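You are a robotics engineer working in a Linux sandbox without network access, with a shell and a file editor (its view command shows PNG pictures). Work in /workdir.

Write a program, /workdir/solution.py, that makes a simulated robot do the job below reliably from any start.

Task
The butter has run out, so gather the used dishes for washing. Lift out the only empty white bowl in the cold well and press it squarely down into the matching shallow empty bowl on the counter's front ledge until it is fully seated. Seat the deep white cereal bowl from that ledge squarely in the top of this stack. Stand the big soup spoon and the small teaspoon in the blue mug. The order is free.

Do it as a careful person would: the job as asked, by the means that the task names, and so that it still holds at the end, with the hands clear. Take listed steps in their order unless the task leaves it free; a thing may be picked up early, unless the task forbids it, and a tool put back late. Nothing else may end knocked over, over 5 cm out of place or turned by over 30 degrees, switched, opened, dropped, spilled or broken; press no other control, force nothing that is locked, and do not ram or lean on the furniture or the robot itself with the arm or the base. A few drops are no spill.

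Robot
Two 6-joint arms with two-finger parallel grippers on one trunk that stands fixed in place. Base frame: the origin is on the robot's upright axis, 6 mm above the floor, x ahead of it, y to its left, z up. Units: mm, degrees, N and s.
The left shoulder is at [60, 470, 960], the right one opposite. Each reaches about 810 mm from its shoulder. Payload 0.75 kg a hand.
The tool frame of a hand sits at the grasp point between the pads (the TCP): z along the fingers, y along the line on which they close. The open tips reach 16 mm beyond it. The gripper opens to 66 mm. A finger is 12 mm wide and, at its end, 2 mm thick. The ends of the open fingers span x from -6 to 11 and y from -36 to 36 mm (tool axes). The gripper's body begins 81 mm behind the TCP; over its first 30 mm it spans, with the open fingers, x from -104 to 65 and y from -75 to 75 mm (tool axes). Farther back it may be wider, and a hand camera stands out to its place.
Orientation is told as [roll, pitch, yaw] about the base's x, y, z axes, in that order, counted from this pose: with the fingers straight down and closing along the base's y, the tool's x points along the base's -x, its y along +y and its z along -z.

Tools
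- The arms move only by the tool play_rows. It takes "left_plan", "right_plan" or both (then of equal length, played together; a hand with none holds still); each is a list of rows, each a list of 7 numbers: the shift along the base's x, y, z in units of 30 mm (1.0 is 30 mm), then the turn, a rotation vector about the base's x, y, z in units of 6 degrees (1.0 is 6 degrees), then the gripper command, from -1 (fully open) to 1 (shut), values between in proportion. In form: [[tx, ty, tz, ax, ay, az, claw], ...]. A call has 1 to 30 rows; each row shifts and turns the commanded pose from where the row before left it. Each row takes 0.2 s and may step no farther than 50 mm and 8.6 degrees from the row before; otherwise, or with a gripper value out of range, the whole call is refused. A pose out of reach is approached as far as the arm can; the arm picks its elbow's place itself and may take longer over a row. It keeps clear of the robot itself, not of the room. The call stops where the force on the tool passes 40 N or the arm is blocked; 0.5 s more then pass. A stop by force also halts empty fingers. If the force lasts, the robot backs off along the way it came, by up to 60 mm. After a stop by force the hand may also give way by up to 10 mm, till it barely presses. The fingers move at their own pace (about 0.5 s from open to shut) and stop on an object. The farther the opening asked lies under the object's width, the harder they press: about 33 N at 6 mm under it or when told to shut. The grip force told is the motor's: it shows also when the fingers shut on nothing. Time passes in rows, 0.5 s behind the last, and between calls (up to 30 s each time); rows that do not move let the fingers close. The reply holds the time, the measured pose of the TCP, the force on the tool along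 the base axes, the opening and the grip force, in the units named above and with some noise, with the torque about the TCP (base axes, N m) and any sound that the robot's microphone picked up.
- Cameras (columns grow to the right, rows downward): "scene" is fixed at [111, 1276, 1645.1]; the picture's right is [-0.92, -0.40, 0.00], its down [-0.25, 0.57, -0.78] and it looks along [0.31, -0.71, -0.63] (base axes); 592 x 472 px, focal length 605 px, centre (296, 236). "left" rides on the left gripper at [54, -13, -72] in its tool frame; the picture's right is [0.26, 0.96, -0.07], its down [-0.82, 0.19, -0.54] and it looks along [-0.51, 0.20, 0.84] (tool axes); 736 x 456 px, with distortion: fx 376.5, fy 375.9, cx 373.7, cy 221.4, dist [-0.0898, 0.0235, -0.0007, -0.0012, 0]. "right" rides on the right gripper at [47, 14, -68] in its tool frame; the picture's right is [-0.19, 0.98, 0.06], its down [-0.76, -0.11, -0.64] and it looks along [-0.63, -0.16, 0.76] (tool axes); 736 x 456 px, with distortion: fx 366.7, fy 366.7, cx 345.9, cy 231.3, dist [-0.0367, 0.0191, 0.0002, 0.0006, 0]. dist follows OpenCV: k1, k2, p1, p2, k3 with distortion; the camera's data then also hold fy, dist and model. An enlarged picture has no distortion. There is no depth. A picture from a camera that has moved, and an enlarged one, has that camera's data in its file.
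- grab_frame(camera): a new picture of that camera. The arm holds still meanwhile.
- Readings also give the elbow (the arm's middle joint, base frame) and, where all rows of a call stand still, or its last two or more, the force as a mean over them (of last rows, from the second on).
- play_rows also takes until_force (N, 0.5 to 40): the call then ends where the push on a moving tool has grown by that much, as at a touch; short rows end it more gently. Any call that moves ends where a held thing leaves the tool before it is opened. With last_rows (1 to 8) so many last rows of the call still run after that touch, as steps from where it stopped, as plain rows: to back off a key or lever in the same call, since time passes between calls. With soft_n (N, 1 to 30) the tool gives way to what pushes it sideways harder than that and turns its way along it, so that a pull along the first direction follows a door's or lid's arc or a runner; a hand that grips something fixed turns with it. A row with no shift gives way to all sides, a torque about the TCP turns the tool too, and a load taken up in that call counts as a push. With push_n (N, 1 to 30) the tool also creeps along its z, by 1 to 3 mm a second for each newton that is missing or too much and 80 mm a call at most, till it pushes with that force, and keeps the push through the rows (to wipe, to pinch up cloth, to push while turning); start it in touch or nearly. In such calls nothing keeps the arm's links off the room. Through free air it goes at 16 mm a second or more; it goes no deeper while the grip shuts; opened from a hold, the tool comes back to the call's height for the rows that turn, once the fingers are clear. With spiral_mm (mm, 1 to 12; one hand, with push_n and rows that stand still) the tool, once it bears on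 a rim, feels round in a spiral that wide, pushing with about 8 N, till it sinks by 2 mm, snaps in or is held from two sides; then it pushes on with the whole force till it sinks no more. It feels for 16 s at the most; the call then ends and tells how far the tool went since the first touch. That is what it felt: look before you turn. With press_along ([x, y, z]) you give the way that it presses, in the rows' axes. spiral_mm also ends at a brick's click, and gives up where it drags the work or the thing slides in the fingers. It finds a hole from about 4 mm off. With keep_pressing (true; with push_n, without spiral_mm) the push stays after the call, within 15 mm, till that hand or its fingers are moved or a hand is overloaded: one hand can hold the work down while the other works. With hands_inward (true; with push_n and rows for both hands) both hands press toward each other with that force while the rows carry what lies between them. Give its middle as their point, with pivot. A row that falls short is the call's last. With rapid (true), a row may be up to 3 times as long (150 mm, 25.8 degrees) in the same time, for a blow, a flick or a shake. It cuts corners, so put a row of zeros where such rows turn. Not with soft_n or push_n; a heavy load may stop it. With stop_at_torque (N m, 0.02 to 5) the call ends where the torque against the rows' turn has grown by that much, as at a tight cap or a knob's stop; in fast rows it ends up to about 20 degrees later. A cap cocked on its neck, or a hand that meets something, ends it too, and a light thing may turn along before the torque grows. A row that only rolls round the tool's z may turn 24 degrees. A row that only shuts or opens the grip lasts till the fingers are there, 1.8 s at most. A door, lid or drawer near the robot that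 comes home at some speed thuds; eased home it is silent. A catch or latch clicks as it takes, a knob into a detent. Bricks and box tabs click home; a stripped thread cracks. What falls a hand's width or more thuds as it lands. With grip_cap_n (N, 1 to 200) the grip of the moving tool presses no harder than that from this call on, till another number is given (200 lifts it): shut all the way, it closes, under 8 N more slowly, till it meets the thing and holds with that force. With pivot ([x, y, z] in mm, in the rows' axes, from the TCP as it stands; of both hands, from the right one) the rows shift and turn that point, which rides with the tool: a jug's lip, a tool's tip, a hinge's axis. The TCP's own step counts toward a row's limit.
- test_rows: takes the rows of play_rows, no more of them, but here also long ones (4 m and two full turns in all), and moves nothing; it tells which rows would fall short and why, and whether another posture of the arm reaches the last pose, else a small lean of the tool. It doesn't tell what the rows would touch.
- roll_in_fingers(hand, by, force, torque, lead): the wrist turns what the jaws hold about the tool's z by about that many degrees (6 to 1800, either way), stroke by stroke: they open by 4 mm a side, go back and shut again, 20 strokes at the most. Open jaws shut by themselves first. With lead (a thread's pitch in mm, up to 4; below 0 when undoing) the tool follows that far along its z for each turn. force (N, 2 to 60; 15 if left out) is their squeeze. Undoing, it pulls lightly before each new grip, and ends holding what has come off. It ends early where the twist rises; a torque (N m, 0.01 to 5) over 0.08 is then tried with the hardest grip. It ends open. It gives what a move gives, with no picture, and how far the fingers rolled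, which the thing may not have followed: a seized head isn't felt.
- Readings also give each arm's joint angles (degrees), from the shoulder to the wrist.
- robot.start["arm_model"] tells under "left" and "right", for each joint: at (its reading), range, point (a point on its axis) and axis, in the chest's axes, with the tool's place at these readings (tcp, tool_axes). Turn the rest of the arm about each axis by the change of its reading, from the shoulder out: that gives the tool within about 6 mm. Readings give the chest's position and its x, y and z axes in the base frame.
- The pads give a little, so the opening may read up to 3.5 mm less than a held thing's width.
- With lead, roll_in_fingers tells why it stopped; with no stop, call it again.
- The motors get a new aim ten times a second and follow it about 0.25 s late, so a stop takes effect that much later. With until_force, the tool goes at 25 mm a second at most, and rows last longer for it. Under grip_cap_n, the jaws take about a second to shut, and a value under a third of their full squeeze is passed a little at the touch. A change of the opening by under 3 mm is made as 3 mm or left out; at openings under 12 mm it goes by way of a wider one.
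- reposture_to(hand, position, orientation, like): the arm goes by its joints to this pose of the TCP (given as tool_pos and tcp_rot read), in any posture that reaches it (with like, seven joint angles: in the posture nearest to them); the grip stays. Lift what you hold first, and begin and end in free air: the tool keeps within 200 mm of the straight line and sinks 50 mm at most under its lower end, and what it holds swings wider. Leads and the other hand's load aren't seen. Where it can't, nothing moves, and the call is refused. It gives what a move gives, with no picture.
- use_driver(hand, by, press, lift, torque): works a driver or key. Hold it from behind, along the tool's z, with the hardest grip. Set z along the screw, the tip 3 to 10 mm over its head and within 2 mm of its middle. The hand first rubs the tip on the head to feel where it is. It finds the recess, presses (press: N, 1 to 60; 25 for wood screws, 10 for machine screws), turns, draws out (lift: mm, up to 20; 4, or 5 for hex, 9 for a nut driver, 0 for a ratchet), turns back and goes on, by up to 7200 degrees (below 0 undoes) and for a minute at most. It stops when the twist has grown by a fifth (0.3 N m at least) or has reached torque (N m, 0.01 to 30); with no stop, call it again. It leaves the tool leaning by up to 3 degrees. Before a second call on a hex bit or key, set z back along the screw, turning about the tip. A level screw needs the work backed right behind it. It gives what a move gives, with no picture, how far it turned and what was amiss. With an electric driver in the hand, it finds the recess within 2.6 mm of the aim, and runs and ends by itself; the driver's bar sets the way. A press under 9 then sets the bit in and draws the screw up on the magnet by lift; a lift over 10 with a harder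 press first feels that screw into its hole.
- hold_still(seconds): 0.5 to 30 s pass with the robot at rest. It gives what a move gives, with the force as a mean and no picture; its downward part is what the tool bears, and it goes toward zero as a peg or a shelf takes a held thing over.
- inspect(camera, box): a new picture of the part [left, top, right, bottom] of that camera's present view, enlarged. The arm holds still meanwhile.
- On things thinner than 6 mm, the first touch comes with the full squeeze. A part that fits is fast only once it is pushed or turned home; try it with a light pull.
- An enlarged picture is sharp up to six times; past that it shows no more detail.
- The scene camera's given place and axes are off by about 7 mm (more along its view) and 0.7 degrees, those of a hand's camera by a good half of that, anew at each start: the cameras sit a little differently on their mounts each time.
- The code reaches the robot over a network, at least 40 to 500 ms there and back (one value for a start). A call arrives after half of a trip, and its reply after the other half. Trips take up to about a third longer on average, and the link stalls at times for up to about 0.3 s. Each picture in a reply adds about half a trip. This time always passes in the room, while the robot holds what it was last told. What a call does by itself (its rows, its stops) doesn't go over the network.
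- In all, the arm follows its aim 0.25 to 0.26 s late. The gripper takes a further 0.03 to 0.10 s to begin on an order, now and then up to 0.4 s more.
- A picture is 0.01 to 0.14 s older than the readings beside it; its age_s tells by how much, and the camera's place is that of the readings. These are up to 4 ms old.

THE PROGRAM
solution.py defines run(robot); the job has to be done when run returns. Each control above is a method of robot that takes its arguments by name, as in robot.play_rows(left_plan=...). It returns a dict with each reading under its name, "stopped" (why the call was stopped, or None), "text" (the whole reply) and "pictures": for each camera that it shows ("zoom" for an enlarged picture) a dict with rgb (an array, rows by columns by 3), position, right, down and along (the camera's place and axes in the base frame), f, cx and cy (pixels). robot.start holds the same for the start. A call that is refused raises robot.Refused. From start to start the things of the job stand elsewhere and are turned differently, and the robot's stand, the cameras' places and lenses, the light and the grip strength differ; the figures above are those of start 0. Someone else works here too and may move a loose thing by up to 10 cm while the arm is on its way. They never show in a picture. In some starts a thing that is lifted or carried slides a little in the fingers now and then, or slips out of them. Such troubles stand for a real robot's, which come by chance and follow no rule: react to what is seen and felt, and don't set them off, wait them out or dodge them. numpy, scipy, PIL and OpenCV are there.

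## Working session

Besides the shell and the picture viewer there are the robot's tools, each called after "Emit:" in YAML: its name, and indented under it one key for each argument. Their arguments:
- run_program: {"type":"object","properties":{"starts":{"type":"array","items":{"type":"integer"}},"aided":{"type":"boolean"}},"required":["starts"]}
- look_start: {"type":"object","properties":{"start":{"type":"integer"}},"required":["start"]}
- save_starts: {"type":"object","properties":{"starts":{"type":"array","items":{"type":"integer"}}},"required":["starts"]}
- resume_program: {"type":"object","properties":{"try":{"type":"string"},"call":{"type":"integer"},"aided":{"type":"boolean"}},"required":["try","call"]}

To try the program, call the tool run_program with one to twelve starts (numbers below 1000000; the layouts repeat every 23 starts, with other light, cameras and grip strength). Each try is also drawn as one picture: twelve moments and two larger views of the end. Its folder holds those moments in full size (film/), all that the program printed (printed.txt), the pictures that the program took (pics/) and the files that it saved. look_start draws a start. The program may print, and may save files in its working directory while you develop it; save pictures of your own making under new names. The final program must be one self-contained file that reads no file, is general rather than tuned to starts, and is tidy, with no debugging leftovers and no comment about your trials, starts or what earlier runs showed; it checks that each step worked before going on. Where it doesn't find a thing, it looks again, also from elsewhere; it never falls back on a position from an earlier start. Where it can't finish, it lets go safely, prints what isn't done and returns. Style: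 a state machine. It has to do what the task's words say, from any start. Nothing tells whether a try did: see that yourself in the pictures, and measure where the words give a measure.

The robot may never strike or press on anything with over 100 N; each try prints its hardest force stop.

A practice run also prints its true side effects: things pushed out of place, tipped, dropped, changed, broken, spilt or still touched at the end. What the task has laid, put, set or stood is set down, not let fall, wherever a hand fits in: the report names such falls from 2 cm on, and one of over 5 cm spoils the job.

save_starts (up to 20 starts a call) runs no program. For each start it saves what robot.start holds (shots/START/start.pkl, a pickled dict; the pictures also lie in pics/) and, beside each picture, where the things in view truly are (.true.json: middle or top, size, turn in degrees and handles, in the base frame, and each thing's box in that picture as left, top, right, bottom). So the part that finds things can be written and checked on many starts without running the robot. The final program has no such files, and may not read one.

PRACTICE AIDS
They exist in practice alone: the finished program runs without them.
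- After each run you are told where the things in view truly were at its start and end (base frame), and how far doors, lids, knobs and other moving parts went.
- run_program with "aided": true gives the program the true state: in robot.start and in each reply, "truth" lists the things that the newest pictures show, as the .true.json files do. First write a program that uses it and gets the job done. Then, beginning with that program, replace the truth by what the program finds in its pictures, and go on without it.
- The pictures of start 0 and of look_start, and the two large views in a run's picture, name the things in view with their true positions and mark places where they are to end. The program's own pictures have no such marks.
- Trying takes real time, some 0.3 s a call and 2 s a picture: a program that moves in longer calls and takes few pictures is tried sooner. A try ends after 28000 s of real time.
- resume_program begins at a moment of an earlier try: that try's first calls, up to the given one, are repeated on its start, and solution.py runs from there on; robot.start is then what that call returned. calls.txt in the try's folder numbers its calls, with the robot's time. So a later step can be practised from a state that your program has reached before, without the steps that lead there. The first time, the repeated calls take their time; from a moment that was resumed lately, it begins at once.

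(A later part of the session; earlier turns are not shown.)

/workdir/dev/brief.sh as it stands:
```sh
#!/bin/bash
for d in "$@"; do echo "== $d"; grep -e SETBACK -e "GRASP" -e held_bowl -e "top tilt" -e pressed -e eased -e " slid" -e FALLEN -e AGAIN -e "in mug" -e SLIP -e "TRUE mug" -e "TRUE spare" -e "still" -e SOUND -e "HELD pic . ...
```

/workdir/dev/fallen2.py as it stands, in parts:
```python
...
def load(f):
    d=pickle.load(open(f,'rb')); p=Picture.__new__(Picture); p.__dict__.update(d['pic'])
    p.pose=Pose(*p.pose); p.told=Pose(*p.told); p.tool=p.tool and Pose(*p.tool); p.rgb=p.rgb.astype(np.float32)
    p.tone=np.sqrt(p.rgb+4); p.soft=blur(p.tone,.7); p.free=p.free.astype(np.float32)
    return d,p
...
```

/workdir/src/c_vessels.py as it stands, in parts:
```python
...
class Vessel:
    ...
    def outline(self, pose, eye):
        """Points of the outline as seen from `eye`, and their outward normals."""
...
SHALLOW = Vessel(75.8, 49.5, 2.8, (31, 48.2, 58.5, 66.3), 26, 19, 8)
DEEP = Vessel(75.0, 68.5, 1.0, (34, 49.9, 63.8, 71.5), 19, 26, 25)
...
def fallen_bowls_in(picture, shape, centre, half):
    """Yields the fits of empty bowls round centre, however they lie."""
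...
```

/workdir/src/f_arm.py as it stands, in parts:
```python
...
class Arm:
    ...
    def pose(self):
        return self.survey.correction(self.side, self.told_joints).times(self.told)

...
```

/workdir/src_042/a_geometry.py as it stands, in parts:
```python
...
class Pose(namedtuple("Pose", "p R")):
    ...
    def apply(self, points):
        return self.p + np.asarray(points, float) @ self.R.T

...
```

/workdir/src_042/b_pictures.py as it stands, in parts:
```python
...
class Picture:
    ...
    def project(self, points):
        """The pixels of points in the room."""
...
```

Emit:
run_program:
  starts: [59,1,4,10,12,20]
  aided: true

```text
start 59: the program ran to its end; ended at 398 s after 217 calls; force stops 1, the hardest at 40 N; side effects: none; picture: runs/046_start59/film.png
truly, at the start (base frame, mm): butter bowl middle [656.0, 171.0, 784.0], turned -85.0 degrees; spare bowl top [442.0, 135.0, 899.0], turned -86.0 degrees; cereal bowl middle [439.0, 309.0, 927.0], turned 28.0 degrees; butter bowl top [656.0, 171.0, 765.0], turned -85.0 degrees; soup spoon middle [348.0, -107.0, 902.0], turned 179.0 degrees; mug top [520.0, -82.0, 900.0], turned 180.0 degrees; teaspoon middle [527.0, -257.0, 900.0], turned 94.0 degrees; side plate middle [394.0, 840.0, 934.0], turned -94.0 degrees; side plate middle [394.0, 840.0, 928.0], turned -99.0 degrees; side plate middle [394.0, 840.0, 922.0], turned -87.0 degrees; side plate middle [394.0, 840.0, 915.0], turned -87.0 degrees; side plate middle [394.0, 840.0, 909.0], turned -93.0 degrees; side plate middle [394.0, 840.0, 903.0], turned -107.0 degrees; mug middle [502.0, -82.0, 941.0], turned 180.0 degrees; spare bowl middle [442.0, 135.0, 918.0], turned -86.0 degrees; fridge thermostat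 middle [268.0, -167.0, 783.0], turned to -25.0 degrees (shut -75.0, open 75.0)
truly, at the end (base frame, mm): butter bowl middle [448.0, 134.0, 927.0], turned -121.0 degrees; cereal bowl middle [459.0, 259.0, 939.0], turned 13.0 degrees; butter bowl top [448.0, 134.0, 908.0], turned -121.0 degrees; soup spoon middle [348.0, -107.0, 902.0], turned 179.0 degrees; mug top [520.0, -82.0, 900.0], turned 180.0 degrees; teaspoon middle [527.0, -257.0, 900.0], turned 94.0 degrees; kitchen scale tare button middle [527.0, -507.0, 912.0], slid to -0.0 (shut 0.0, open 2.0); kitchen scale middle [629.0, -507.0, 902.0], turned -122.0 degrees; side plate middle [394.0, 840.0, 934.0], turned -94.0 degrees; spare bowl middle [448.0, 134.0, 918.0], turned -81.0 degrees; side plate middle [394.0, 840.0, 928.0], turned -99.0 degrees
truly, parts that move: fridge thermostat turns from -75 (shut) to 75 (open) degrees: -25 at the start, -25 to -25 on the way, -25 at the end; kitchen scale tare button slides from 0 (shut) to 2 (open) mm: -0 at the start, -0 to -0 on the way, -0 at the end; plate cupboard drawer slides from 0 (shut) to 475 (open) mm: 0 at the start, 0 to 0 on the way, 0 at the end; glass cupboard drawer slides from 0 (shut) to 475 (open) mm: 0 at the start, 0 to 0 on the way, 0 at the end; kettle switch turns from 0 (shut) to 14 (open) degrees: 0 at the start, 0 to 0 on the way, 0 at the end
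Setback: the left hand has lost its hold
Setback: the cereal bowl can't be reached
Setback: the cereal bowl can't be reached
Setback: the cereal bowl can't be reached
Setback: the cereal bowl can't be reached
Setback: the cereal bowl is not seen where it was
Setback: the cereal bowl can't be reached
Setback: not found: cereal bowl
Not done: cereal bowl

start 1: the program ran to its end; ended at 442 s after 243 calls; force stops 0; side effects: spare bowl tipped; spare bowl was pushed out of place; cereal bowl was not pressed home; picture: runs/046_start1/film.png
truly, at the start (base frame, mm): butter bowl middle [605.0, -306.0, 783.0], turned -96.0 degrees; spare bowl top [375.0, -329.0, 899.0], turned -101.0 degrees; cereal bowl middle [416.0, -141.0, 927.0], turned -106.0 degrees; butter bowl top [605.0, -306.0, 765.0], turned -96.0 degrees; soup spoon middle [343.0, -773.0, 902.0], turned -156.0 degrees; teaspoon middle [287.0, -593.0, 900.0], turned -133.0 degrees; side plate middle [429.0, 376.0, 933.0], turned -100.0 degrees; side plate middle [429.0, 376.0, 927.0], turned -105.0 degrees; side plate middle [429.0, 376.0, 921.0], turned -93.0 degrees; side plate middle [429.0, 376.0, 915.0], turned -93.0 degrees; spare bowl middle [375.0, -329.0, 917.0], turned -101.0 degrees; side plate middle [429.0, 377.0, 909.0], turned -99.0 degrees; side plate middle [429.0, 376.0, 903.0], turned -113.0 degrees; mug middle [402.0, -599.0, 940.0], turned 66.0 degrees; fridge switch middle [217.0, -528.0, 785.0], turned to 10.0 degrees (shut -10.0, open 10.0); plate cupboard drawer middle [516.0, 419.0, 772.0], slid to 0.0 (shut 0.0, open 475.0)
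truly, at the end (base frame, mm): butter bowl middle [372.0, -302.0, 940.0], turned -112.0 degrees; spare bowl top [369.0, -318.0, 918.0], turned -112.0 degrees; cereal bowl middle [380.0, -256.0, 952.0], turned -98.0 degrees; soup spoon middle [343.0, -773.0, 902.0], turned -156.0 degrees; teaspoon middle [287.0, -593.0, 900.0], turned -133.0 degrees; side plate middle [429.0, 376.0, 933.0], turned -100.0 degrees; mug middle [402.0, -599.0, 940.0], turned 66.0 degrees; side plate middle [429.0, 376.0, 927.0], turned -105.0 degrees; side plate middle [429.0, 376.0, 921.0], turned -93.0 degrees; spare bowl middle [371.0, -307.0, 933.0], turned -112.0 degrees; side plate middle [429.0, 376.0, 915.0], turned -93.0 degrees; side plate middle [429.0, 377.0, 909.0], turned -99.0 degrees; side plate middle [429.0, 376.0, 903.0], turned -113.0 degrees; foil lid middle [549.0, -499.0, 820.0], its own corners [[521.0, -500.0, 822.0], [556.0, -528.0, 829.0], [578.0, -497.0, 818.0], [543.0, -472.0, 812.0]], 100% lying open; cream cheese portion middle [549.0, -501.0, 812.0], turned -35.0 degrees; foil lid middle [573.0, -458.0, 824.0], its own corners [[548.0, -457.0, 809.0], [562.0, -475.0, 848.0], [597.0, -459.0, 839.0], [582.0, -442.0, 802.0]], 65% lying open
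truly, parts that move: fridge switch turns from -10 (shut) to 10 (open) degrees: 10 at the start, 10 to 10 on the way, 10 at the end; plate cupboard drawer slides from 0 (shut) to 475 (open) mm: 0 at the start, 0 to 0 on the way, 0 at the end; cold well thermostat turns from -75 (shut) to 75 (open) degrees: -25 at the start, -25 to -25 on the way, -25 at the end; cooling switch turns from -10 (shut) to 10 (open) degrees: 10 at the start, 10 to 10 on the way, 10 at the end; kitchen scale tare button slides from 0 (shut) to 2 (open) mm: -0 at the start, -0 to -0 on the way, -0 at the end; fridge thermostat turns from -75 (shut) to 75 (open) degrees: -25 at the start, -25 to -25 on the way, -25 at the end
Setback: the cereal bowl is not seen where it was
Setback: the right hand has lost its hold
Setback: the left camera doesn't see the dishes
Setback: the cereal bowl is not seen where it was
Setback: the right hand has lost its hold
Setback: the left camera doesn't see the dishes
Setback: the cereal bowl is not seen where it was
Setback: the cereal bowl is not seen where it was
Not done: cereal bowl

start 4: the program ran to its end; ended at 756 s after 449 calls; force stops 7, the hardest at 40 N; side effects: none; picture: runs/046_start4/film.png
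truly, at the start (base frame, mm): butter bowl middle [715.0, 315.0, 800.0], turned -91.0 degrees; spare bowl top [500.0, 294.0, 915.0], turned -97.0 degrees; cereal bowl middle [518.0, 474.0, 943.0], turned 100.0 degrees; butter bowl top [715.0, 315.0, 781.0], turned -91.0 degrees; soup spoon middle [368.0, 107.0, 919.0], turned 78.0 degrees; teaspoon middle [543.0, -170.0, 917.0], turned 108.0 degrees; spare bowl middle [500.0, 294.0, 934.0], turned -97.0 degrees; mug middle [525.0, 80.0, 957.0], turned 82.0 degrees; fridge switch middle [318.0, 93.0, 802.0], turned to 10.0 degrees (shut -10.0, open 10.0); cold well thermostat middle [343.0, 527.0, 800.0], turned to -25.0 degrees (shut -75.0, open 75.0)
truly, at the end (base frame, mm): butter bowl middle [487.0, 278.0, 952.0], turned -41.0 degrees; spare bowl top [494.0, 295.0, 915.0], turned -96.0 degrees; cereal bowl middle [501.0, 308.0, 973.0], turned 124.0 degrees; butter bowl top [484.0, 271.0, 934.0], turned -41.0 degrees; soup spoon middle [368.0, 107.0, 919.0], turned 78.0 degrees; teaspoon middle [543.0, -170.0, 917.0], turned 108.0 degrees; spare bowl middle [494.0, 295.0, 934.0], turned -96.0 degrees
truly, parts that move: fridge switch turns from -10 (shut) to 10 (open) degrees: 10 at the start, 10 to 10 on the way, 10 at the end; cold well thermostat turns from -75 (shut) to 75 (open) degrees: -25 at the start, -25 to -25 on the way, -25 at the end; cooling switch turns from -10 (shut) to 10 (open) degrees: 10 at the start, 10 to 10 on the way, 10 at the end; fridge thermostat turns from -75 (shut) to 75 (open) degrees: -25 at the start, -25 to -25 on the way, -25 at the end; kitchen scale tare button slides from 0 (shut) to 2 (open) mm: -0 at the start, -0 to -0 on the way, -0 at the end; canopy light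 switch turns from -10 (shut) to 10 (open) degrees: 10 at the start, 10 to 10 on the way, 10 at the end; kettle switch turns from 0 (shut) to 14 (open) degrees: 0 at the start, 0 to 0 on the way, 0 at the end; cleaning cupboard drawer slides from 0 (shut) to 475 (open) mm: 0 at the start, 0 to 0 on the way, 0 at the end
Setback: the left hand has lost its hold
Setback: it can't be seen how the cereal bowl sits
Setback: it can't be seen how the cereal bowl sits
Setback: not found: cereal bowl
Setback: it can't be seen how the cereal bowl sits
Setback: it can't be seen how the cereal bowl sits
Setback: it can't be seen how the cereal bowl sits
Setback: it can't be seen how the cereal bowl sits
Not done: cereal bowl

start 10: the program ran to its end; ended at 319 s after 156 calls; force stops 0; side effects: none; picture: runs/046_start10/film.png
truly, at the start (base frame, mm): butter bowl middle [611.0, -325.0, 789.0], turned -96.0 degrees; spare bowl top [402.0, -354.0, 904.0], turned -99.0 degrees; cereal bowl middle [423.0, -171.0, 932.0], turned -127.0 degrees; butter bowl top [611.0, -325.0, 770.0], turned -96.0 degrees; soup spoon middle [416.0, -847.0, 907.0], turned 90.0 degrees; mug top [332.0, -558.0, 905.0], turned -150.0 degrees; teaspoon middle [312.0, -413.0, 905.0], turned -80.0 degrees; mug middle [317.0, -567.0, 945.0], turned -150.0 degrees; spare bowl middle [402.0, -354.0, 923.0], turned -99.0 degrees; side plate middle [374.0, 311.0, 939.0], turned -41.0 degrees; side plate middle [374.0, 311.0, 932.0], turned -46.0 degrees; side plate middle [374.0, 311.0, 926.0], turned -34.0 degrees; side plate middle [374.0, 311.0, 920.0], turned -34.0 degrees; side plate middle [374.0, 311.0, 914.0], turned -40.0 degrees; side plate middle [374.0, 311.0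, 908.0], turned -54.0 degrees; foil lid middle [559.0, -514.0, 825.0], its own corners [[530.0, -517.0, 827.0], [566.0, -543.0, 834.0], [587.0, -511.0, 823.0], [551.0, -487.0, 817.0]], 100% lying open
truly, at the end (base frame, mm): butter bowl middle [406.0, -359.0, 931.0], turned -54.0 degrees; spare bowl top [406.0, -360.0, 904.0], turned -94.0 degrees; cereal bowl middle [407.0, -360.0, 947.0], turned 63.0 degrees; butter bowl top [406.0, -359.0, 912.0], turned -54.0 degrees; soup spoon middle [416.0, -847.0, 907.0], turned 90.0 degrees; mug top [332.0, -558.0, 905.0], turned -150.0 degrees; teaspoon middle [312.0, -413.0, 905.0], turned -80.0 degrees; mug middle [317.0, -567.0, 945.0], turned -150.0 degrees; side plate middle [374.0, 311.0, 939.0], turned -41.0 degrees; spare bowl middle [406.0, -360.0, 923.0], turned -94.0 degrees; side plate middle [374.0, 311.0, 932.0], turned -46.0 degrees; side plate middle [374.0, 311.0, 926.0], turned -34.0 degrees; side plate middle [374.0, 311.0, 920.0], turned -34.0 degrees; side plate middle [374.0, 311.0, 914.0], turned -40.0 degrees; side plate middle [374.0, 311.0, 908.0], turned -54.0 degrees; fridge thermostat middle [216.0, -641.0, 788.0], turned to -25.0 degrees (shut -75.0, open 75.0)
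truly, parts that move: plate cupboard drawer slides from 0 (shut) to 475 (open) mm: 0 at the start, 0 to 0 on the way, 0 at the end; fridge thermostat turns from -75 (shut) to 75 (open) degrees: -25 at the start, -25 to -25 on the way, -25 at the end; cold well thermostat turns from -75 (shut) to 75 (open) degrees: -25 at the start, -25 to -25 on the way, -25 at the end
Setback: the right hand has lost its hold
All done.

start 12: the program ran to its end; ended at 216 s after 116 calls; force stops 0; side effects: none; picture: runs/046_start12/film.png
truly, at the start (base frame, mm): butter bowl middle [619.0, 333.0, 788.0], turned -86.0 degrees; spare bowl top [450.0, 312.0, 903.0], turned -90.0 degrees; cereal bowl middle [437.0, 481.0, 931.0], turned -95.0 degrees; butter bowl top [619.0, 333.0, 769.0], turned -86.0 degrees; soup spoon middle [302.0, 6.0, 906.0], turned 71.0 degrees; mug top [443.0, 130.0, 904.0], turned 54.0 degrees; teaspoon middle [339.0, -176.0, 904.0], turned 31.0 degrees; spare bowl middle [450.0, 312.0, 922.0], turned -90.0 degrees; mug middle [454.0, 145.0, 945.0], turned 54.0 degrees; kitchen scale tare button middle [489.0, -378.0, 916.0], slid to -0.0 (shut 0.0, open 2.0); kitchen scale middle [591.0, -372.0, 906.0], turned -119.0 degrees; foil lid middle [602.0, 213.0, 823.0], its own corners [[581.0, 232.0, 816.0], [587.0, 188.0, 813.0], [622.0, 194.0, 829.0], [615.0, 237.0, 832.0]], 100% lying open; cream cheese portion middle [605.0, 214.0, 815.0], turned -81.0 degrees; serving fork middle [599.0, 483.0, 781.0], turned -107.0 degrees; foil lid middle [603.0, 183.0, 829.0], its own corners [[578.0, 182.0, 813.0], [594.0, 166.0, 853.0], [627.0, 184.0, 844.0], [611.0, 200.0, 806.0]], 64% lying open; cream cheese portion middle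 [605.0, 177.0, 824.0], turned -43.0 degrees
truly, at the end (base frame, mm): butter bowl middle [450.0, 302.0, 930.0], turned -3.0 degrees; spare bowl top [450.0, 302.0, 903.0], turned -83.0 degrees; cereal bowl middle [450.0, 301.0, 946.0], turned -25.0 degrees; butter bowl top [450.0, 302.0, 912.0], turned -3.0 degrees; soup spoon middle [302.0, 6.0, 906.0], turned 71.0 degrees; mug top [443.0, 130.0, 904.0], turned 54.0 degrees; teaspoon middle [339.0, -176.0, 904.0], turned 31.0 degrees; kitchen scale tare button middle [489.0, -378.0, 916.0], slid to -0.0 (shut 0.0, open 2.0); spare bowl middle [450.0, 302.0, 922.0], turned -83.0 degrees; kitchen scale middle [591.0, -372.0, 906.0], turned -119.0 degrees; glass cupboard drawer middle [466.0, -528.0, 777.0], slid to 0.0 (shut 0.0, open 475.0); mug middle [454.0, 145.0, 945.0], turned 54.0 degrees
truly, parts that move: kitchen scale tare button slides from 0 (shut) to 2 (open) mm: -0 at the start, -0 to -0 on the way, -0 at the end; glass cupboard drawer slides from 0 (shut) to 475 (open) mm: 0 at the start, 0 to 0 on the way, 0 at the end
Setback: the left hand has lost its hold
All done.

start 20: the program ran to its end; ended at 260 s after 164 calls; force stops 4, the hardest at 40 N; side effects: none; picture: runs/046_start20/film.png
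truly, at the start (base frame, mm): butter bowl middle [608.0, 589.0, 799.0], turned -89.0 degrees; spare bowl top [404.0, 543.0, 914.0], turned -87.0 degrees; cereal bowl middle [410.0, 727.0, 942.0], turned 173.0 degrees; butter bowl top [608.0, 589.0, 780.0], turned -89.0 degrees; soup spoon middle [319.0, 357.0, 917.0], turned 73.0 degrees; teaspoon middle [339.0, 189.0, 915.0], turned -95.0 degrees; spare bowl middle [404.0, 543.0, 933.0], turned -87.0 degrees; mug middle [436.0, 314.0, 955.0], turned -108.0 degrees; foil lid middle [572.0, 394.0, 835.0], its own corners [[544.0, 387.0, 837.0], [584.0, 366.0, 844.0], [600.0, 400.0, 834.0], [561.0, 419.0, 827.0]], 100% lying open; foil lid middle [588.0, 437.0, 839.0], its own corners [[564.0, 434.0, 824.0], [581.0, 419.0, 864.0], [613.0, 441.0, 855.0], [595.0, 454.0, 817.0]], 64% lying open; foil lid middle [585.0, 467.0, 833.0], its own corners [[563.0, 485.0, 827.0], [572.0, 440.0, 824.0], [607.0, 450.0, 840.0], [596.0, 492.0, 842.0]], 100% lying open; cream cheese portion middle [592.0, 431.0, 835.0], turned -38.0 degrees; cream cheese portion middle [588.0, 468.0, 826.0], turned -76.0 degrees; tumbler middle [574.0, -659.0, 957.0], turned -85.0 degrees; foil lid middle [601.0, 399.0, 836.0], its own corners [[592.0, 383.0, 858.0], [612.0, 423.0, 852.0], [611.0, 415.0, 814.0], [591.0, 377.0, 821.0]], 21% lying open; foil lid middle [592.0, 429.0, 819.0], its own corners [[564.0, 421.0, 819.0], [603.0, 405.0, 836.0], [620.0, 437.0, 820.0], [582.0, 451.0, 804.0]], 100% lying open
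truly, at the end (base frame, mm): butter bowl middle [398.0, 541.0, 941.0], turned -41.0 degrees; spare bowl top [398.0, 541.0, 914.0], turned -81.0 degrees; cereal bowl middle [398.0, 541.0, 957.0], turned 167.0 degrees; butter bowl top [398.0, 541.0, 922.0], turned -41.0 degrees; soup spoon middle [319.0, 357.0, 917.0], turned 73.0 degrees; teaspoon middle [339.0, 189.0, 915.0], turned -95.0 degrees; spare bowl middle [398.0, 541.0, 933.0], turned -81.0 degrees; mug middle [436.0, 314.0, 955.0], turned -108.0 degrees; tumbler middle [574.0, -659.0, 957.0], turned -85.0 degrees; mug middle [651.0, -492.0, 955.0], turned -105.0 degrees; foil lid middle [572.0, 394.0, 835.0], its own corners [[544.0, 387.0, 837.0], [584.0, 366.0, 844.0], [600.0, 400.0, 834.0], [561.0, 419.0, 827.0]], 100% lying open; foil lid middle [588.0, 437.0, 839.0], its own corners [[564.0, 434.0, 824.0], [581.0, 419.0, 863.0], [613.0, 441.0, 854.0], [595.0, 455.0, 817.0]], 64% lying open; foil lid middle [585.0, 467.0, 833.0], its own corners [[563.0, 485.0, 827.0], [572.0, 440.0, 824.0], [607.0, 450.0, 840.0], [596.0, 492.0, 842.0]], 100% lying open; cream cheese portion middle [588.0, 468.0, 826.0], turned -76.0 degrees; foil lid middle [592.0, 429.0, 819.0], its own corners [[564.0, 421.0, 819.0], [603.0, 405.0, 836.0], [620.0, 437.0, 820.0], [582.0, 451.0, 804.0]], 100% lying open; cream cheese portion middle [609.0, 395.0, 836.0], turned 62.0 degrees
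Setback: the left hand has lost its hold
All done.
```

```bash
cd /workdir && for s in 59 4; do echo "=== $s"; sed -n '/INJECTED/,$p' runs/046_start$s/log.txt | grep -v -e "     play" -e "    sight" -e "STATE recover" | sed -E "s/\{.*//; s/ fingers.*//" | cut -c1-170 | head -34; done; ls runs/046_start{1,4,59}/k*fallen*_s.pkl | head -30 | tr '\n' ' '; cat dev/mont.py | head -20
```

```text
=== 59
  INJECTED DROP at [-0.8 59.7 99.8]
STATE find_bowl cereal bowl call 94 t 156.8 cpu 12
  ERR butt2 [ 9.  -4.3 -0.9] blue1 [ 6.7 -4.2  1.6] counter 894.1
  GRASP left 32 clear 37 [389.2 270.1 953. ]
STATE find_fallen_bowl cereal bowl call 94 t 156.8 cpu 12
  TRUE butter bowl [448.0, 134.0, 927.0] moved [ 5. -3.  0.] yaw -121.0 tilt 0 z [901.0, 952.0]
  TRUE cereal bowl [460.0, 261.0, 938.0] moved [ 21. -48.  11.] yaw 14.0 tilt 24 z [869.0, 1007.0]
  TRUE spare bowl [448.0, 134.0, 918.0] moved [ 5. -3.  0.] yaw -81.0 tilt 0 z [893.0, 943.0]
  FALLEN True [408.5 497.5 838.6] 25.6 
  top tilt [0.1 0.7] true 0
  GRASP left 32 clear 37 [389.2 270.1 953. ]
STATE find_bowl cereal bowl call 98 t 160.5 cpu 17
SETBACK Setback("the cereal bowl can't be reached")
STATE find_bowl cereal bowl call 109 t 183.6 cpu 22
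SETBACK Setback("the cereal bowl can't be reached")
STATE find_bowl cereal bowl call 120 t 203.3 cpu 26
SETBACK Setback("the cereal bowl can't be reached")
STATE find_bowl cereal bowl call 131 t 223.0 cpu 31
SETBACK Setback("the cereal bowl can't be reached")
STATE find_bowl cereal bowl call 142 t 242.8 cpu 36
  ERR cere3 [ -42.4  153.3 -122. ] FALLEN centre [416.7 400.9 853.4] tilt 23 butt2 [ 5.1 -1.5 -1.6] blue1 [ 6.8 -4.3  1.5] counter 893.9
  GRASP left -14 clear -4 [420.3 346.1 903.1]
STATE take_bowl cereal bowl call 153 t 262.9 cpu 40
  TRUE cereal bowl [458.0, 260.0, 939.0] moved [-2. -1.  1.] yaw 13.0 tilt 27 z [874.0, 1003.0]
  still scene False 0.57 0.29 [-1.1 -0.5 -0.1]
  still left False 0.34 0.32 [ 1.8 -0.2 -0.7]
SETBACK Setback('the cereal bowl is not seen where it was')
STATE find_bowl cereal bowl call 161 t 275.7 cpu 40
SETBACK Setback("the cereal bowl can't be reached")
STATE find_bowl cereal bowl call 169 t 286.1 cpu 44
SETBACK Setback('not found: cereal bowl')
STATE finish cereal bowl call 216 t 392.2 cpu 58
=== 4
  INJECTED DROP at [  5.6  59.9 113.3]
STATE find_bowl cereal bowl call 101 t 155.5 cpu 13
  ERR butt2 [-0.8 -8.3  1.3] blue1 [ -2.4 -10.    4.2] counter 912.6
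  GRASP left 32 clear 36 [553.8 525.1 971.7]
STATE find_fallen_bowl cereal bowl call 101 t 155.5 cpu 13
  TRUE butter bowl [491.0, 276.0, 953.0] moved [ -3. -21.  10.] yaw -37.0 tilt 28 z [885.0, 1022.0]
  TRUE cereal bowl [493.0, 314.0, 973.0] moved [ -25. -160.   30.] yaw 123.0 tilt 17 z [911.0, 1034.0]
  TRUE spare bowl [493.0, 295.0, 934.0] moved [-1. -2.  0.] yaw -96.0 tilt 0 z [909.0, 959.0]
  FALLEN False [519.2 464.2 980. ] 0.0 
  GRASP left 32 clear 36 [553.8 525.1 971.7]
STATE square_bowl cereal bowl call 114 t 204.1 cpu 56
  top tilt [  1.2 -15.9] true 17
  eased 0.6 [12.6 -3.   8.8]
  push 94 20.4 rim est [493.6 287.4 993.8]
  TRUE butter bowl [491.0, 268.0, 957.0] moved [ 0. -8.  4.] yaw -34.0 tilt 39 z [873.0, 1041.0]
  TRUE cereal bowl [497.0, 305.0, 968.0] moved [ 4. -9. -5.] yaw 123.0 tilt 5 z [926.0, 1010.0]
  top tilt [-4.2  5. ] true 5
  eased 0.7 [19.3 -8.6  9.9]
  push -50 5.8 rim est [491.6 285.1 994.6]
  TRUE cereal bowl [495.0, 309.0, 968.0] moved [-2.  4.  0.] yaw 123.0 tilt 4 z [927.0, 1009.0]
  top tilt [-1.9 -2.4] true 4
  eased 0.2 [22.8 -6.6 11. ]
  push 52 2.7 rim est [491.6 285.1 994.6]
  TRUE cereal bowl [494.0, 305.0, 968.0] moved [-1. -4.  0.] yaw 124.0 tilt 4 z [927.0, 1009.0]
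STATE rock_bowl cereal bowl call 177 t 284.4 cpu 58
  eased 0.5 [20.9 -8.6  9.6]
  push 0 2 rim est [491.6 285.1 994.6]
  TRUE butter bowl [488.0, 269.0, 956.0] moved [-3.  1. -1.] yaw -35.0 tilt 38 z [876.0, 1036.0]
  TRUE cereal bowl [492.0, 306.0, 969.0] moved [-2.  1.  1.] yaw 123.0 tilt 8 z [921.0, 1017.0]
  eased 0.1 [ 9.  -4.5  8.7]
  push 180 2 rim est [491.6 285.1 994.6]
  TRUE cereal bowl [500.0, 309.0, 969.0] moved [8. 3. 0.] yaw 124.0 tilt 5 z [928.0, 1010.0]
  eased 0.4 [ 7.6 -1.2  7.1]
  push 90 2 rim est [491.6 285.1 994.6]
runs/046_start1/k104_find_fallen_bowl_s.pkl runs/046_start1/k105_find_fallen_bowl_s.pkl runs/046_start1/k106_find_fallen_bowl_s.pkl runs/046_start1/k107_find_fallen_bowl_s.pkl runs/046_start1/k114_find_fallen_bowl_s.pkl runs/046_start1/k116_find_fallen_bowl_s.pkl runs/046_start1/k117_find_fallen_bowl_s.pkl runs/046_start1/k179_find_fallen_bowl_s.pkl runs/046_start1/k180_find_fallen_bowl_s.pkl runs/046_start1/k181_find_fallen_bowl_s.pkl runs/046_start1/k182_find_fallen_bowl_s.pkl runs/046_start1/k183_find_fallen_bowl_s.pkl runs/046_start1/k184_find_fallen_bowl_s.pkl runs/046_start1/k191_find_fallen_bowl_s.pkl runs/046_start1/k193_find_fallen_bowl_s.pkl runs/046_start1/k194_find_fallen_bowl_s.pkl runs/046_start4/k103_find_fallen_bowl_s.pkl runs/046_start4/k104_find_fallen_bowl_s.pkl runs/046_start4/k105_find_fallen_bowl_s.pkl runs/046_start4/k106_find_fallen_bowl_s.pkl runs/046_start59/k096_find_fallen_bowl_s.pkl runs/046_start59/k097_find_fallen_bowl_s.pkl runs/046_start59/k098_find_fallen_bowl_s.pkl import sys
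from PIL import Image, ImageDraw
import numpy as np
def mont(files,out,cols=3,w=None,gamma=1.0):
    ims=[Image.open(f).convert('RGB') if isinstance(f,str) else Image.fromarray(f) for f in files]
    w=w or ims[0].width
    ims=[i.resize((w,int(i.height*w/i.width)),Image.LANCZOS) for i in ims]
    h=max(i.height for i in ims)
    M=Image.new('RGB',(w*min(cols,len(ims)),h*((len(ims)+cols-1)//cols)))
    for k,i in enumerate(ims):
        if gamma!=1: i=Image.fromarray((255*(np.array(i)/255.)**gamma).astype(np.uint8))
        if isinstance(files[k],str): ImageDraw.Draw(i).text((3,3),files[k].split('/')[-1],fill=(0,255,0))
        M.paste(i,((k%cols)*w,(k//cols)*h))
    M.save(out)
if __name__=='__main__':
    mont(sys.argv[5:],sys.argv[1],int(sys.argv[2]),int(sys.argv[3]),float(sys.argv[4]))
```

```bash
cd /workdir && sed -n '/INJECTED/,$p' runs/046_start59/log.txt | grep -e "    sight" -e STATE | head -24 | cut -c1-130; cat > dev/fallen3.py <<'E'
from fallen2 import *
ims=[]
for f in sys.argv[1:]:
    d,p=load(f); n=d['item']; sh=DEEP if n.startswith('cer') else SHALLOW; t=d['T'][n]
    z=d['T']['spare bowl']['foot_top_z'][0]+75
    ray=p.pose.R@np.array([*((p.size/2-p.middle)/p.focal),1]); c=p.pose.p+ray*(z-p.pose.p[2])/ray[2]
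    fits=sorted(fallen_bowls_in(p,sh,c,160),key=lambda f:-f.support)
    print(f,p.pose.p,t['centre'],t['tilt'],len(fits))
    im=cv2.resize((255*(p.rgb/255)**.7).astype(np.uint8),None,fx=1.5,fy=1.5)
    for k,fit in enumerate(fits[:5]):
        print('  ',round(fit.support,2),round(fit.seen,2),fit.pose.apply([0,0,-sh.height/2]),round(fit.pose.tilt))
    for fit in fits[:1]:
        for u in p.project(sh.outline(fit.pose,p.pose.p)[0][::2]): cv2.circle(im,np.rint(u*1.5).astype(int).tolist(),1,(255,0,0),-1)
    ims.append(im)
cv2.imwrite('/tmp/f3.png',np.hstack(ims)[...,::-1])
E
cd dev; python fallen3.py ../runs/046_start59/k096_find_fallen_bowl_s.pkl ../runs/046_start1/k104_find_fallen_bowl_s.pkl
```

```text
STATE recover cereal bowl call 94 t 156.8 cpu 12
STATE find_bowl cereal bowl call 94 t 156.8 cpu 12
STATE find_fallen_bowl cereal bowl call 94 t 156.8 cpu 12
    sight scene butter bowl 0.94 1.00 [  7.5 -10.6   5.2] [-0.1  0.4]
    sight scene blue mug 1.00 0.65 [ -5.4  14.3 -10.8] [-0.1  0.3]
    sight scene butter bowl 0.93 1.00 [ 6.4 -8.7  4.3] [-0.1  0.2]
STATE find_bowl cereal bowl call 98 t 160.5 cpu 17
    sight scene cereal bowl 0.96 0.42 [ 13.2 -94.7  53.8] [-23.1   1.4]
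    sight scene cereal bowl 0.98 0.42 [ 14.4 -39.7  23.2] [-22.8   1.6]
    sight scene cereal bowl 0.98 0.42 [ 14.2 -38.9  22.9] [-22.8   1.6]
    sight scene cereal bowl 0.98 0.42 [ 14.1 -38.5  22.7] [-22.8   1.6]
STATE recover cereal bowl call 109 t 183.6 cpu 22
STATE find_bowl cereal bowl call 109 t 183.6 cpu 22
    sight scene cereal bowl 0.96 0.42 [ 13.9 -37.9  22.4] [-22.9   1.6]
    sight scene cereal bowl 0.98 0.42 [ 14.  -38.4  22.6] [-22.8   1.6]
    sight scene cereal bowl 0.98 0.42 [ 14.  -38.6  22.9] [-22.9   1.6]
    sight scene cereal bowl 0.98 0.42 [ 13.6 -37.4  22.2] [-22.9   1.6]
STATE recover cereal bowl call 120 t 203.3 cpu 26
STATE find_bowl cereal bowl call 120 t 203.3 cpu 26
    sight scene cereal bowl 0.98 0.42 [ 13.9 -38.5  22.8] [-22.9   1.6]
    sight scene cereal bowl 0.98 0.42 [ 13.6 -37.4  22.1] [-22.8   1.7]
    sight scene cereal bowl 0.96 0.43 [ 0.7 -2.2  1.6] [-23.    1.4]
    sight scene cereal bowl 0.96 0.43 [ 0.7 -2.2  1.7] [-23.1   1.4]
STATE recover cereal bowl call 131 t 223.0 cpu 31
../runs/046_start59/k096_find_fallen_bowl_s.pkl [  956. -1224.  1868.] [460.0, 261.0, 938.0] 24 0
../runs/046_start1/k104_find_fallen_bowl_s.pkl [  218. -1334.  1925.] [380.0, -256.0, 952.0] 13 0
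```

View /tmp/f3.png

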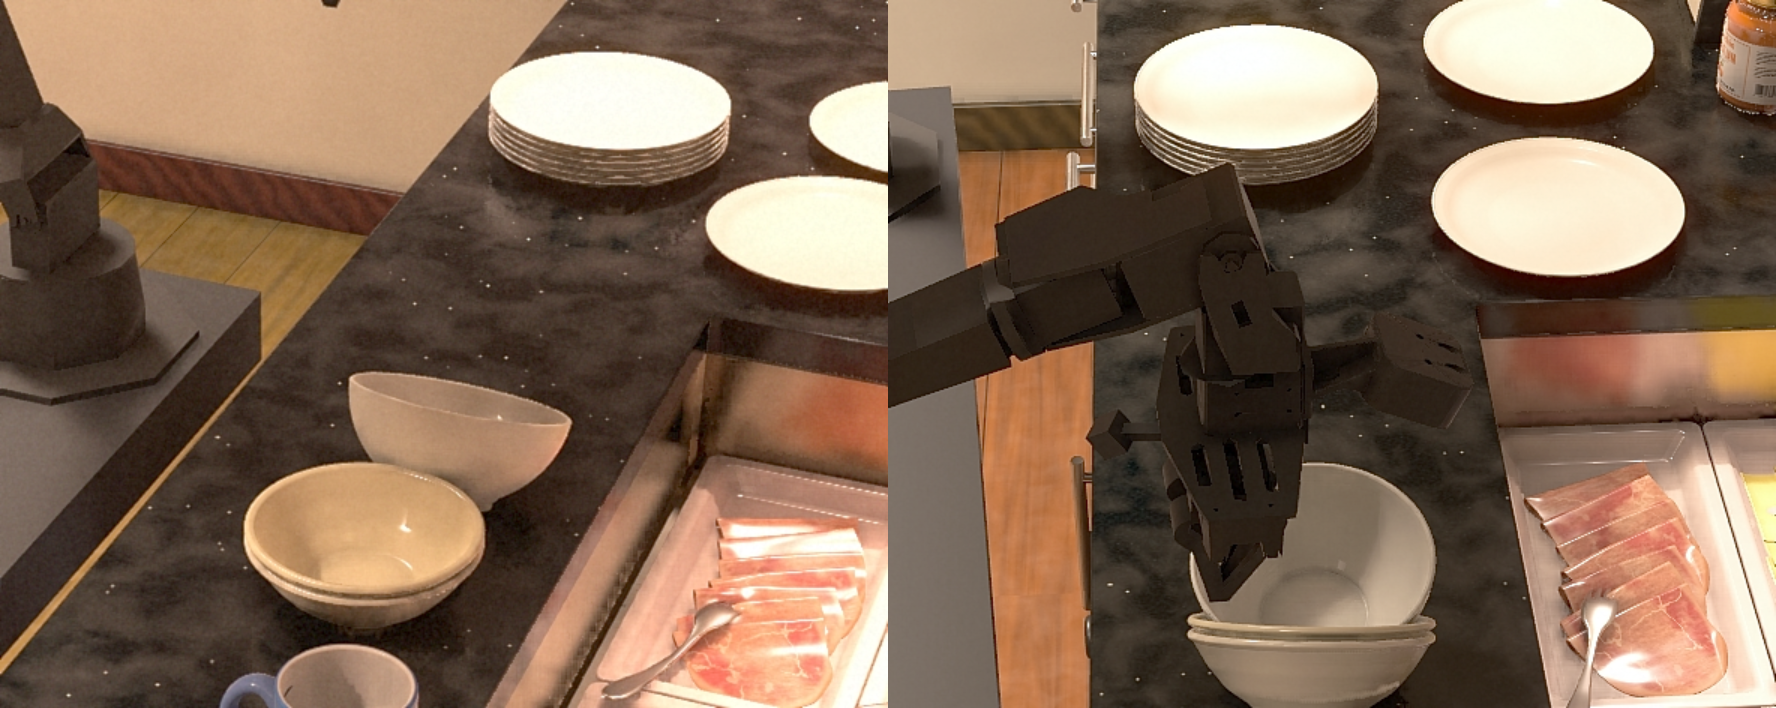

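```bash
cd /workdir/dev; python fallen3.py ../runs/046_start59/k097_find_fallen_bowl_s.pkl ../runs/046_start4/k104_find_fallen_bowl_s.pkl; cd ..;  sed -n '/INJECTED/,$p' runs/046_start1/log.txt | grep -v -e "     play" -e "    sight" -e "STATE recover" | sed -E "s/\{.*//; s/ fingers.*//" | cut -c1-170 | head -30
```

```text
../runs/046_start59/k097_find_fallen_bowl_s.pkl [  956. -1224.  1868.] [460.0, 261.0, 938.0] 24 1
   0.76 1.0 [469. 260. 937.] 23
../runs/046_start4/k104_find_fallen_bowl_s.pkl [1110.  450. 1644.] [493.0, 314.0, 973.0] 17 4
   0.95 1.0 [487. 304. 970.] 16
   0.94 1.0 [489. 305. 972.] 16
   0.92 1.0 [489. 304. 971.] 16
   0.71 1.0 [ 553.  318. 1027.] 23
  INJECTED DROP at [  5.8  57.7 111.5]
STATE find_bowl cereal bowl call 102 t 161.1 cpu 15
  ERR butt2 [-0.1 -3.7  4. ] blue1 [-0.4 -1.1  4.1] counter 897.2
  GRASP right 33 clear 40 [ 476.5 -103.7  957.4]
STATE find_fallen_bowl cereal bowl call 102 t 161.1 cpu 15
  TRUE butter bowl [372.0, -302.0, 940.0] moved [-4. 29. 14.] yaw -112.0 tilt 38 z [867.0, 1012.0]
  TRUE cereal bowl [380.0, -256.0, 952.0] moved [ -48. -205.   25.] yaw -98.0 tilt 13 z [901.0, 1003.0]
  TRUE spare bowl [371.0, -307.0, 933.0] moved [-5. 24. 16.] yaw -112.0 tilt 38 z [861.0, 1005.0]
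  FALLEN True [ 363.2 -364.7 1055.2] 33.8 
SETBACK Setback("the left camera doesn't see the dishes")
STATE find_bowl cereal bowl call 145 t 261.4 cpu 32
  ERR cere4 [-22.  -81.7  60.4] FALLEN centre [ 359.6 -336.8 1029.2] tilt 3 blue1 [-0.6  0.9  3.9] counter 897.1
  GRASP right 33 clear 65 [ 428.1 -337.5 1057.1]
STATE take_bowl cereal bowl call 155 t 278.7 cpu 37
  still scene False 0.43 0.96 [ 0.4 -0.5 -0.2]
  still right False 0.25 0.64 [ 0.8 -1.2  0.1]
SETBACK Setback('the cereal bowl is not seen where it was')
STATE find_bowl cereal bowl call 161 t 289.3 cpu 37
  ERR cere4 [-21.2 -82.9  59.8] FALLEN centre [ 360.2 -337.1 1028.6] tilt 4 blue1 [-0.5  0.9  3.9] counter 897.1
  GRASP right 33 clear 66 [ 419.5 -303.6 1057.7]
STATE take_bowl cereal bowl call 166 t 297.5 cpu 40
  still scene False 0.38 0.96 [ 0.3 -0.5 -0.2]
  still right False 0.35 0.62 [-1.6  1.4 -1.5]
  eased -2.5 [18.8  8.5  6.8]
SETBACK Setback('the right hand has lost its hold')
STATE find_bowl cereal bowl call 177 t 312.8 cpu 40
  ERR blue1 [-0.5  0.9  3.9] counter 897.1
  GRASP right 33 clear 66 [ 419.5 -303.6 1057.7]
STATE find_fallen_bowl cereal bowl call 177 t 312.8 cpu 40
  FALLEN True [ 401.8 -152.1  905.1] 10.4 
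```

View /tmp/f3.png

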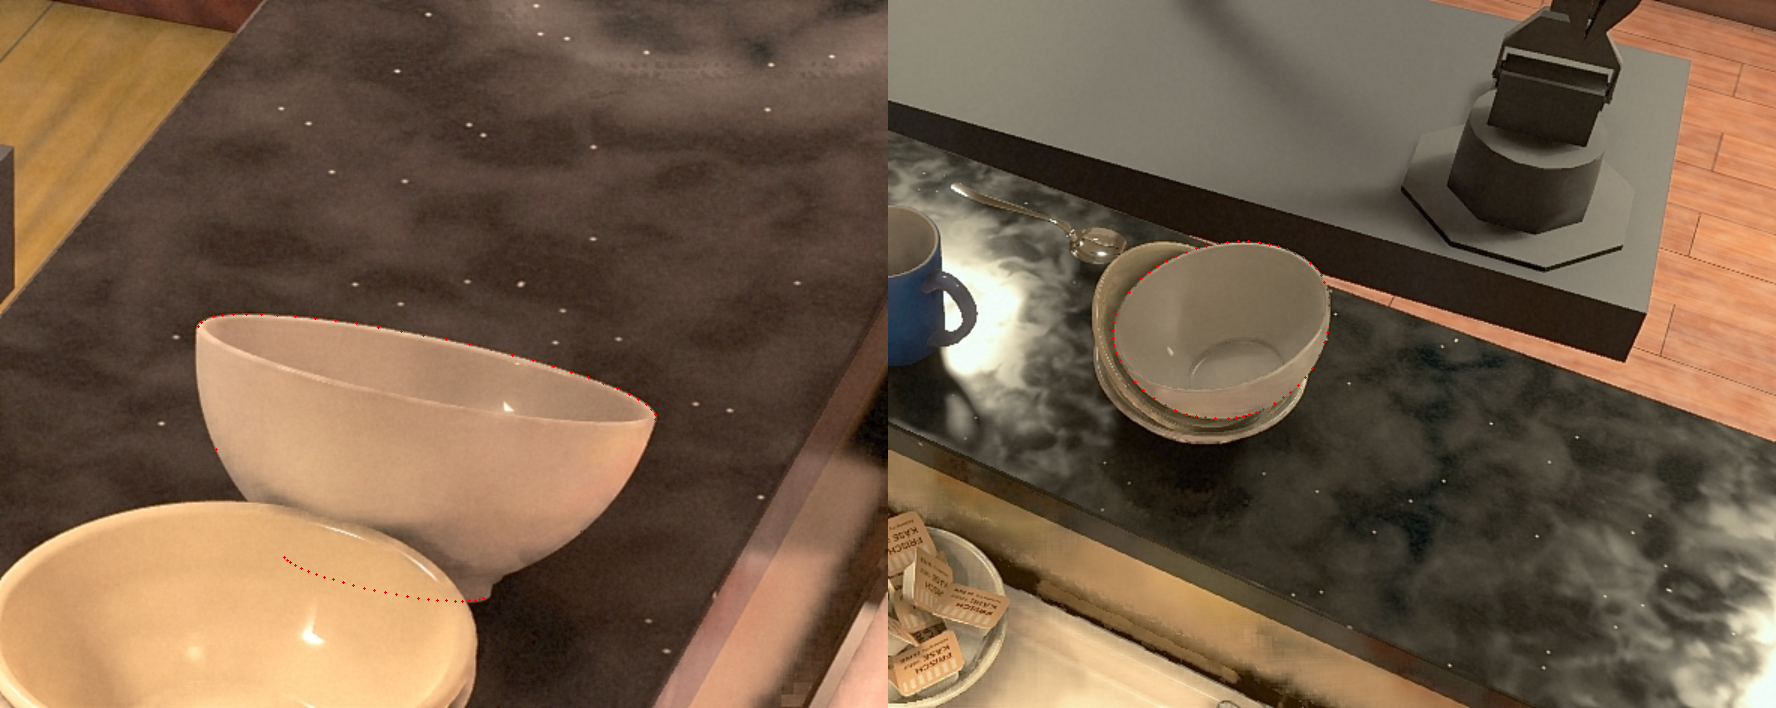

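```bash
cd /workdir; sed -n '1,/^class Dish/p' src/e_world.py | sed -n '/^Sighting\|^class Survey/,$p'; grep -n "def swing_between" -A5 src/a_geometry.py;  grep -n "def swung" -A4 src/a_geometry.py
```

```text
Sighting = namedtuple("Sighting", "camera told joints pose place size fit whiten")


class Survey:
    """Places of the vessels and the errors of arms and cameras, fitted together to all sightings."""

    def __init__(self, kinematics):
        self.kinematics = kinematics
        self.value, self.prior, self.sightings = {}, {}, []
        self.add("counter", [COUNTER_GUESS], 25)
        self.add("scene", np.zeros(6), [7, 7, 12, 0.7, 0.7, 0.7])
        for side in SIDES:
            self.add(side, np.zeros(6), [2.5, 2.5, 3.5, 0.35, 0.35, 0.35])
            self.add((side, "joints"), np.zeros(6), 2.5)
            self.add((side, "shoulder"), np.zeros(3), 3)

    def add(self, key, guess, spread):
        self.value[key] = np.array(guess, float)
        self.prior[key] = (self.value[key].copy(), np.broadcast_to(spread, len(guess)).astype(float))

    @property
    def counter(self):
        return self.value["counter"][0]

    def pose_of(self, place):
        """A place is a rim's middle over the counter, and its swing about the two level axes."""
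        return Pose(self.value[place][:3] + UP * self.counter, turn([*self.value[place][3:], 0]))

    def correction(self, side, joints):
        """What takes a pose as read at these joint angles to where it truly is."""
        arm = self.kinematics[side]
        true = arm.forward(joints + self.value[side, "joints"]).shifted(self.value[side, "shoulder"])
        return true.times(arm.forward(joints).inverse())

    def camera_pose(self, shot):
        error = self.value[shot.camera]
        pose = shot.told.times(Pose(error[:3], turn(error[3:])))
        return pose if shot.camera == "scene" else self.correction(shot.camera, shot.joints).times(pose)

    def note(self, picture, fit, place, size):
        """Adds a sighting of the vessel whose place and size are kept under these keys."""
        depth_doubt = (fit.pose.p - picture.pose.p) * picture.pixel_size(fit.pose.p) / 170 / fit.support ** 2
        wobble = np.column_stack([fit.gain * [0.7, 0.7, 0.7, 1, 1], fit.gain[:, :3] @ depth_doubt])
        whiten = np.linalg.inv(np.linalg.cholesky(np.eye(5) + wobble @ wobble.T))
        self.sightings.append(Sighting(picture.camera, picture.told, picture.joints, picture.pose,
                                       place, size, fit, whiten))
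        return self.sightings[-1]

    def difference(self, sighting):
        """Shift and tilt from a vessel as sighted to where it is held to be."""
        camera, then, fit = self.camera_pose(sighting), sighting.pose, sighting.fit
        vessel = camera.inverse().times(self.pose_of(sighting.place))
        shift = then.apply(vessel.p / (1 + self.value[sighting.size] / 100)) - fit.pose.p
        lean = np.degrees(then.R @ vessel.R[:, 2] - fit.pose.R[:, 2])
        return np.array([*shift, -lean[1], lean[0]])

    def misfit(self, sighting):
        return sighting.whiten @ (sighting.fit.gain @ self.difference(sighting) - sighting.fit.rest)

    def solve(self):
        """Refits all values, giving less and less weight to sightings that disagree."""
        ends = np.cumsum([len(v) for v in self.value.values()])
        slots = {key: np.arange(end - len(v), end) for (key, v), end in zip(self.value.items(), ends)}
        guess, spread = (np.concatenate(part) for part in zip(*self.prior.values()))
        for tolerance in np.geomspace(12, 4, 3):
            normal = np.diag(spread ** -2)
            pull = normal @ (np.concatenate(list(self.value.values())) - guess)
            for sighting in self.sightings:
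                keys = [key for key in ("counter", sighting.place, sighting.size, sighting.camera,
                                        (sighting.camera, "joints"), (sighting.camera, "shoulder"))
                        if key in self.value]
                misfit, slopes = self.misfit(sighting), []
                for key in keys:
                    for k in range(len(self.value[key])):
                        self.value[key][k] += 1e-3
                        slopes.append((self.misfit(sighting) - misfit) * 1e3)
                        self.value[key][k] -= 1e-3
                slopes, at = np.array(slopes), np.concatenate([slots[key] for key in keys])
                weight = 1 / (1 + misfit @ misfit / tolerance ** 2)
                normal[np.ix_(at, at)] += weight * slopes @ slopes.T
                pull[at] += weight * slopes @ misfit
            change = np.linalg.solve(normal, pull)
            for key, at in slots.items():
                self.value[key] -= change[at]


class Dish:
70:def swing_between(a, b):
71-    """The rotation vector of the shortest turn from one direction to another."""
72-    return unit(np.cross(a, b)) * angle_between(a, b)
73-
74-
75-def turn_vector(matrix):
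110:def swung(pose, pivot, swing):
111-    """A pose turned about a point by a rotation vector."""
112-    return Pose(pivot, turn(swing)).times(pose.shifted(-pivot))
113-
114-
```

```bash
cd /workdir; sed -n '/^class Counter/,/^Sighting/p' src/e_world.py; grep -n "WELL_GUESS" src/e_world.py | head -2
```

```text
class Counter(namedtuple("Counter", "edge inward")):
    """The top with its well: a point on the well's near edge, and the way across that edge."""

    LEDGE_DEPTH = 290
    WELL_SIDE = 300

    @property
    def along(self):
        return np.cross(UP, self.inward)

    @property
    def tiles(self):
        """Squares that cover the ledge along the well."""
        tile = np.array([[2, 0], [2, 40], [-150, 0], [-150, 40]])
        return [self.edge + (tile + [0, y]) @ [self.inward, self.along] for y in range(-240, 240, 40)]

    def beyond_edge(self, points):
        return (points - self.edge) @ self.inward

    def over_well(self, points):
        return np.minimum(self.beyond_edge(points), self.WELL_SIDE - np.abs((points - self.edge) @ self.along))

    def bears(self, points):
        """Whether the top lies under these points, give or take a little."""
        return (self.over_well(points) < 15) & (self.beyond_edge(points) > -self.LEDGE_DEPTH - 25)

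    def distance(self, points):
        inside, above = self.over_well(points), points[..., 2] - self.edge[2]
        return np.where(inside > 0, np.hypot(inside, np.maximum(above, 0)), np.maximum(above, inside))


4:WELL_GUESS = -135.0  # the same for the well's floor, from the counter's top
```

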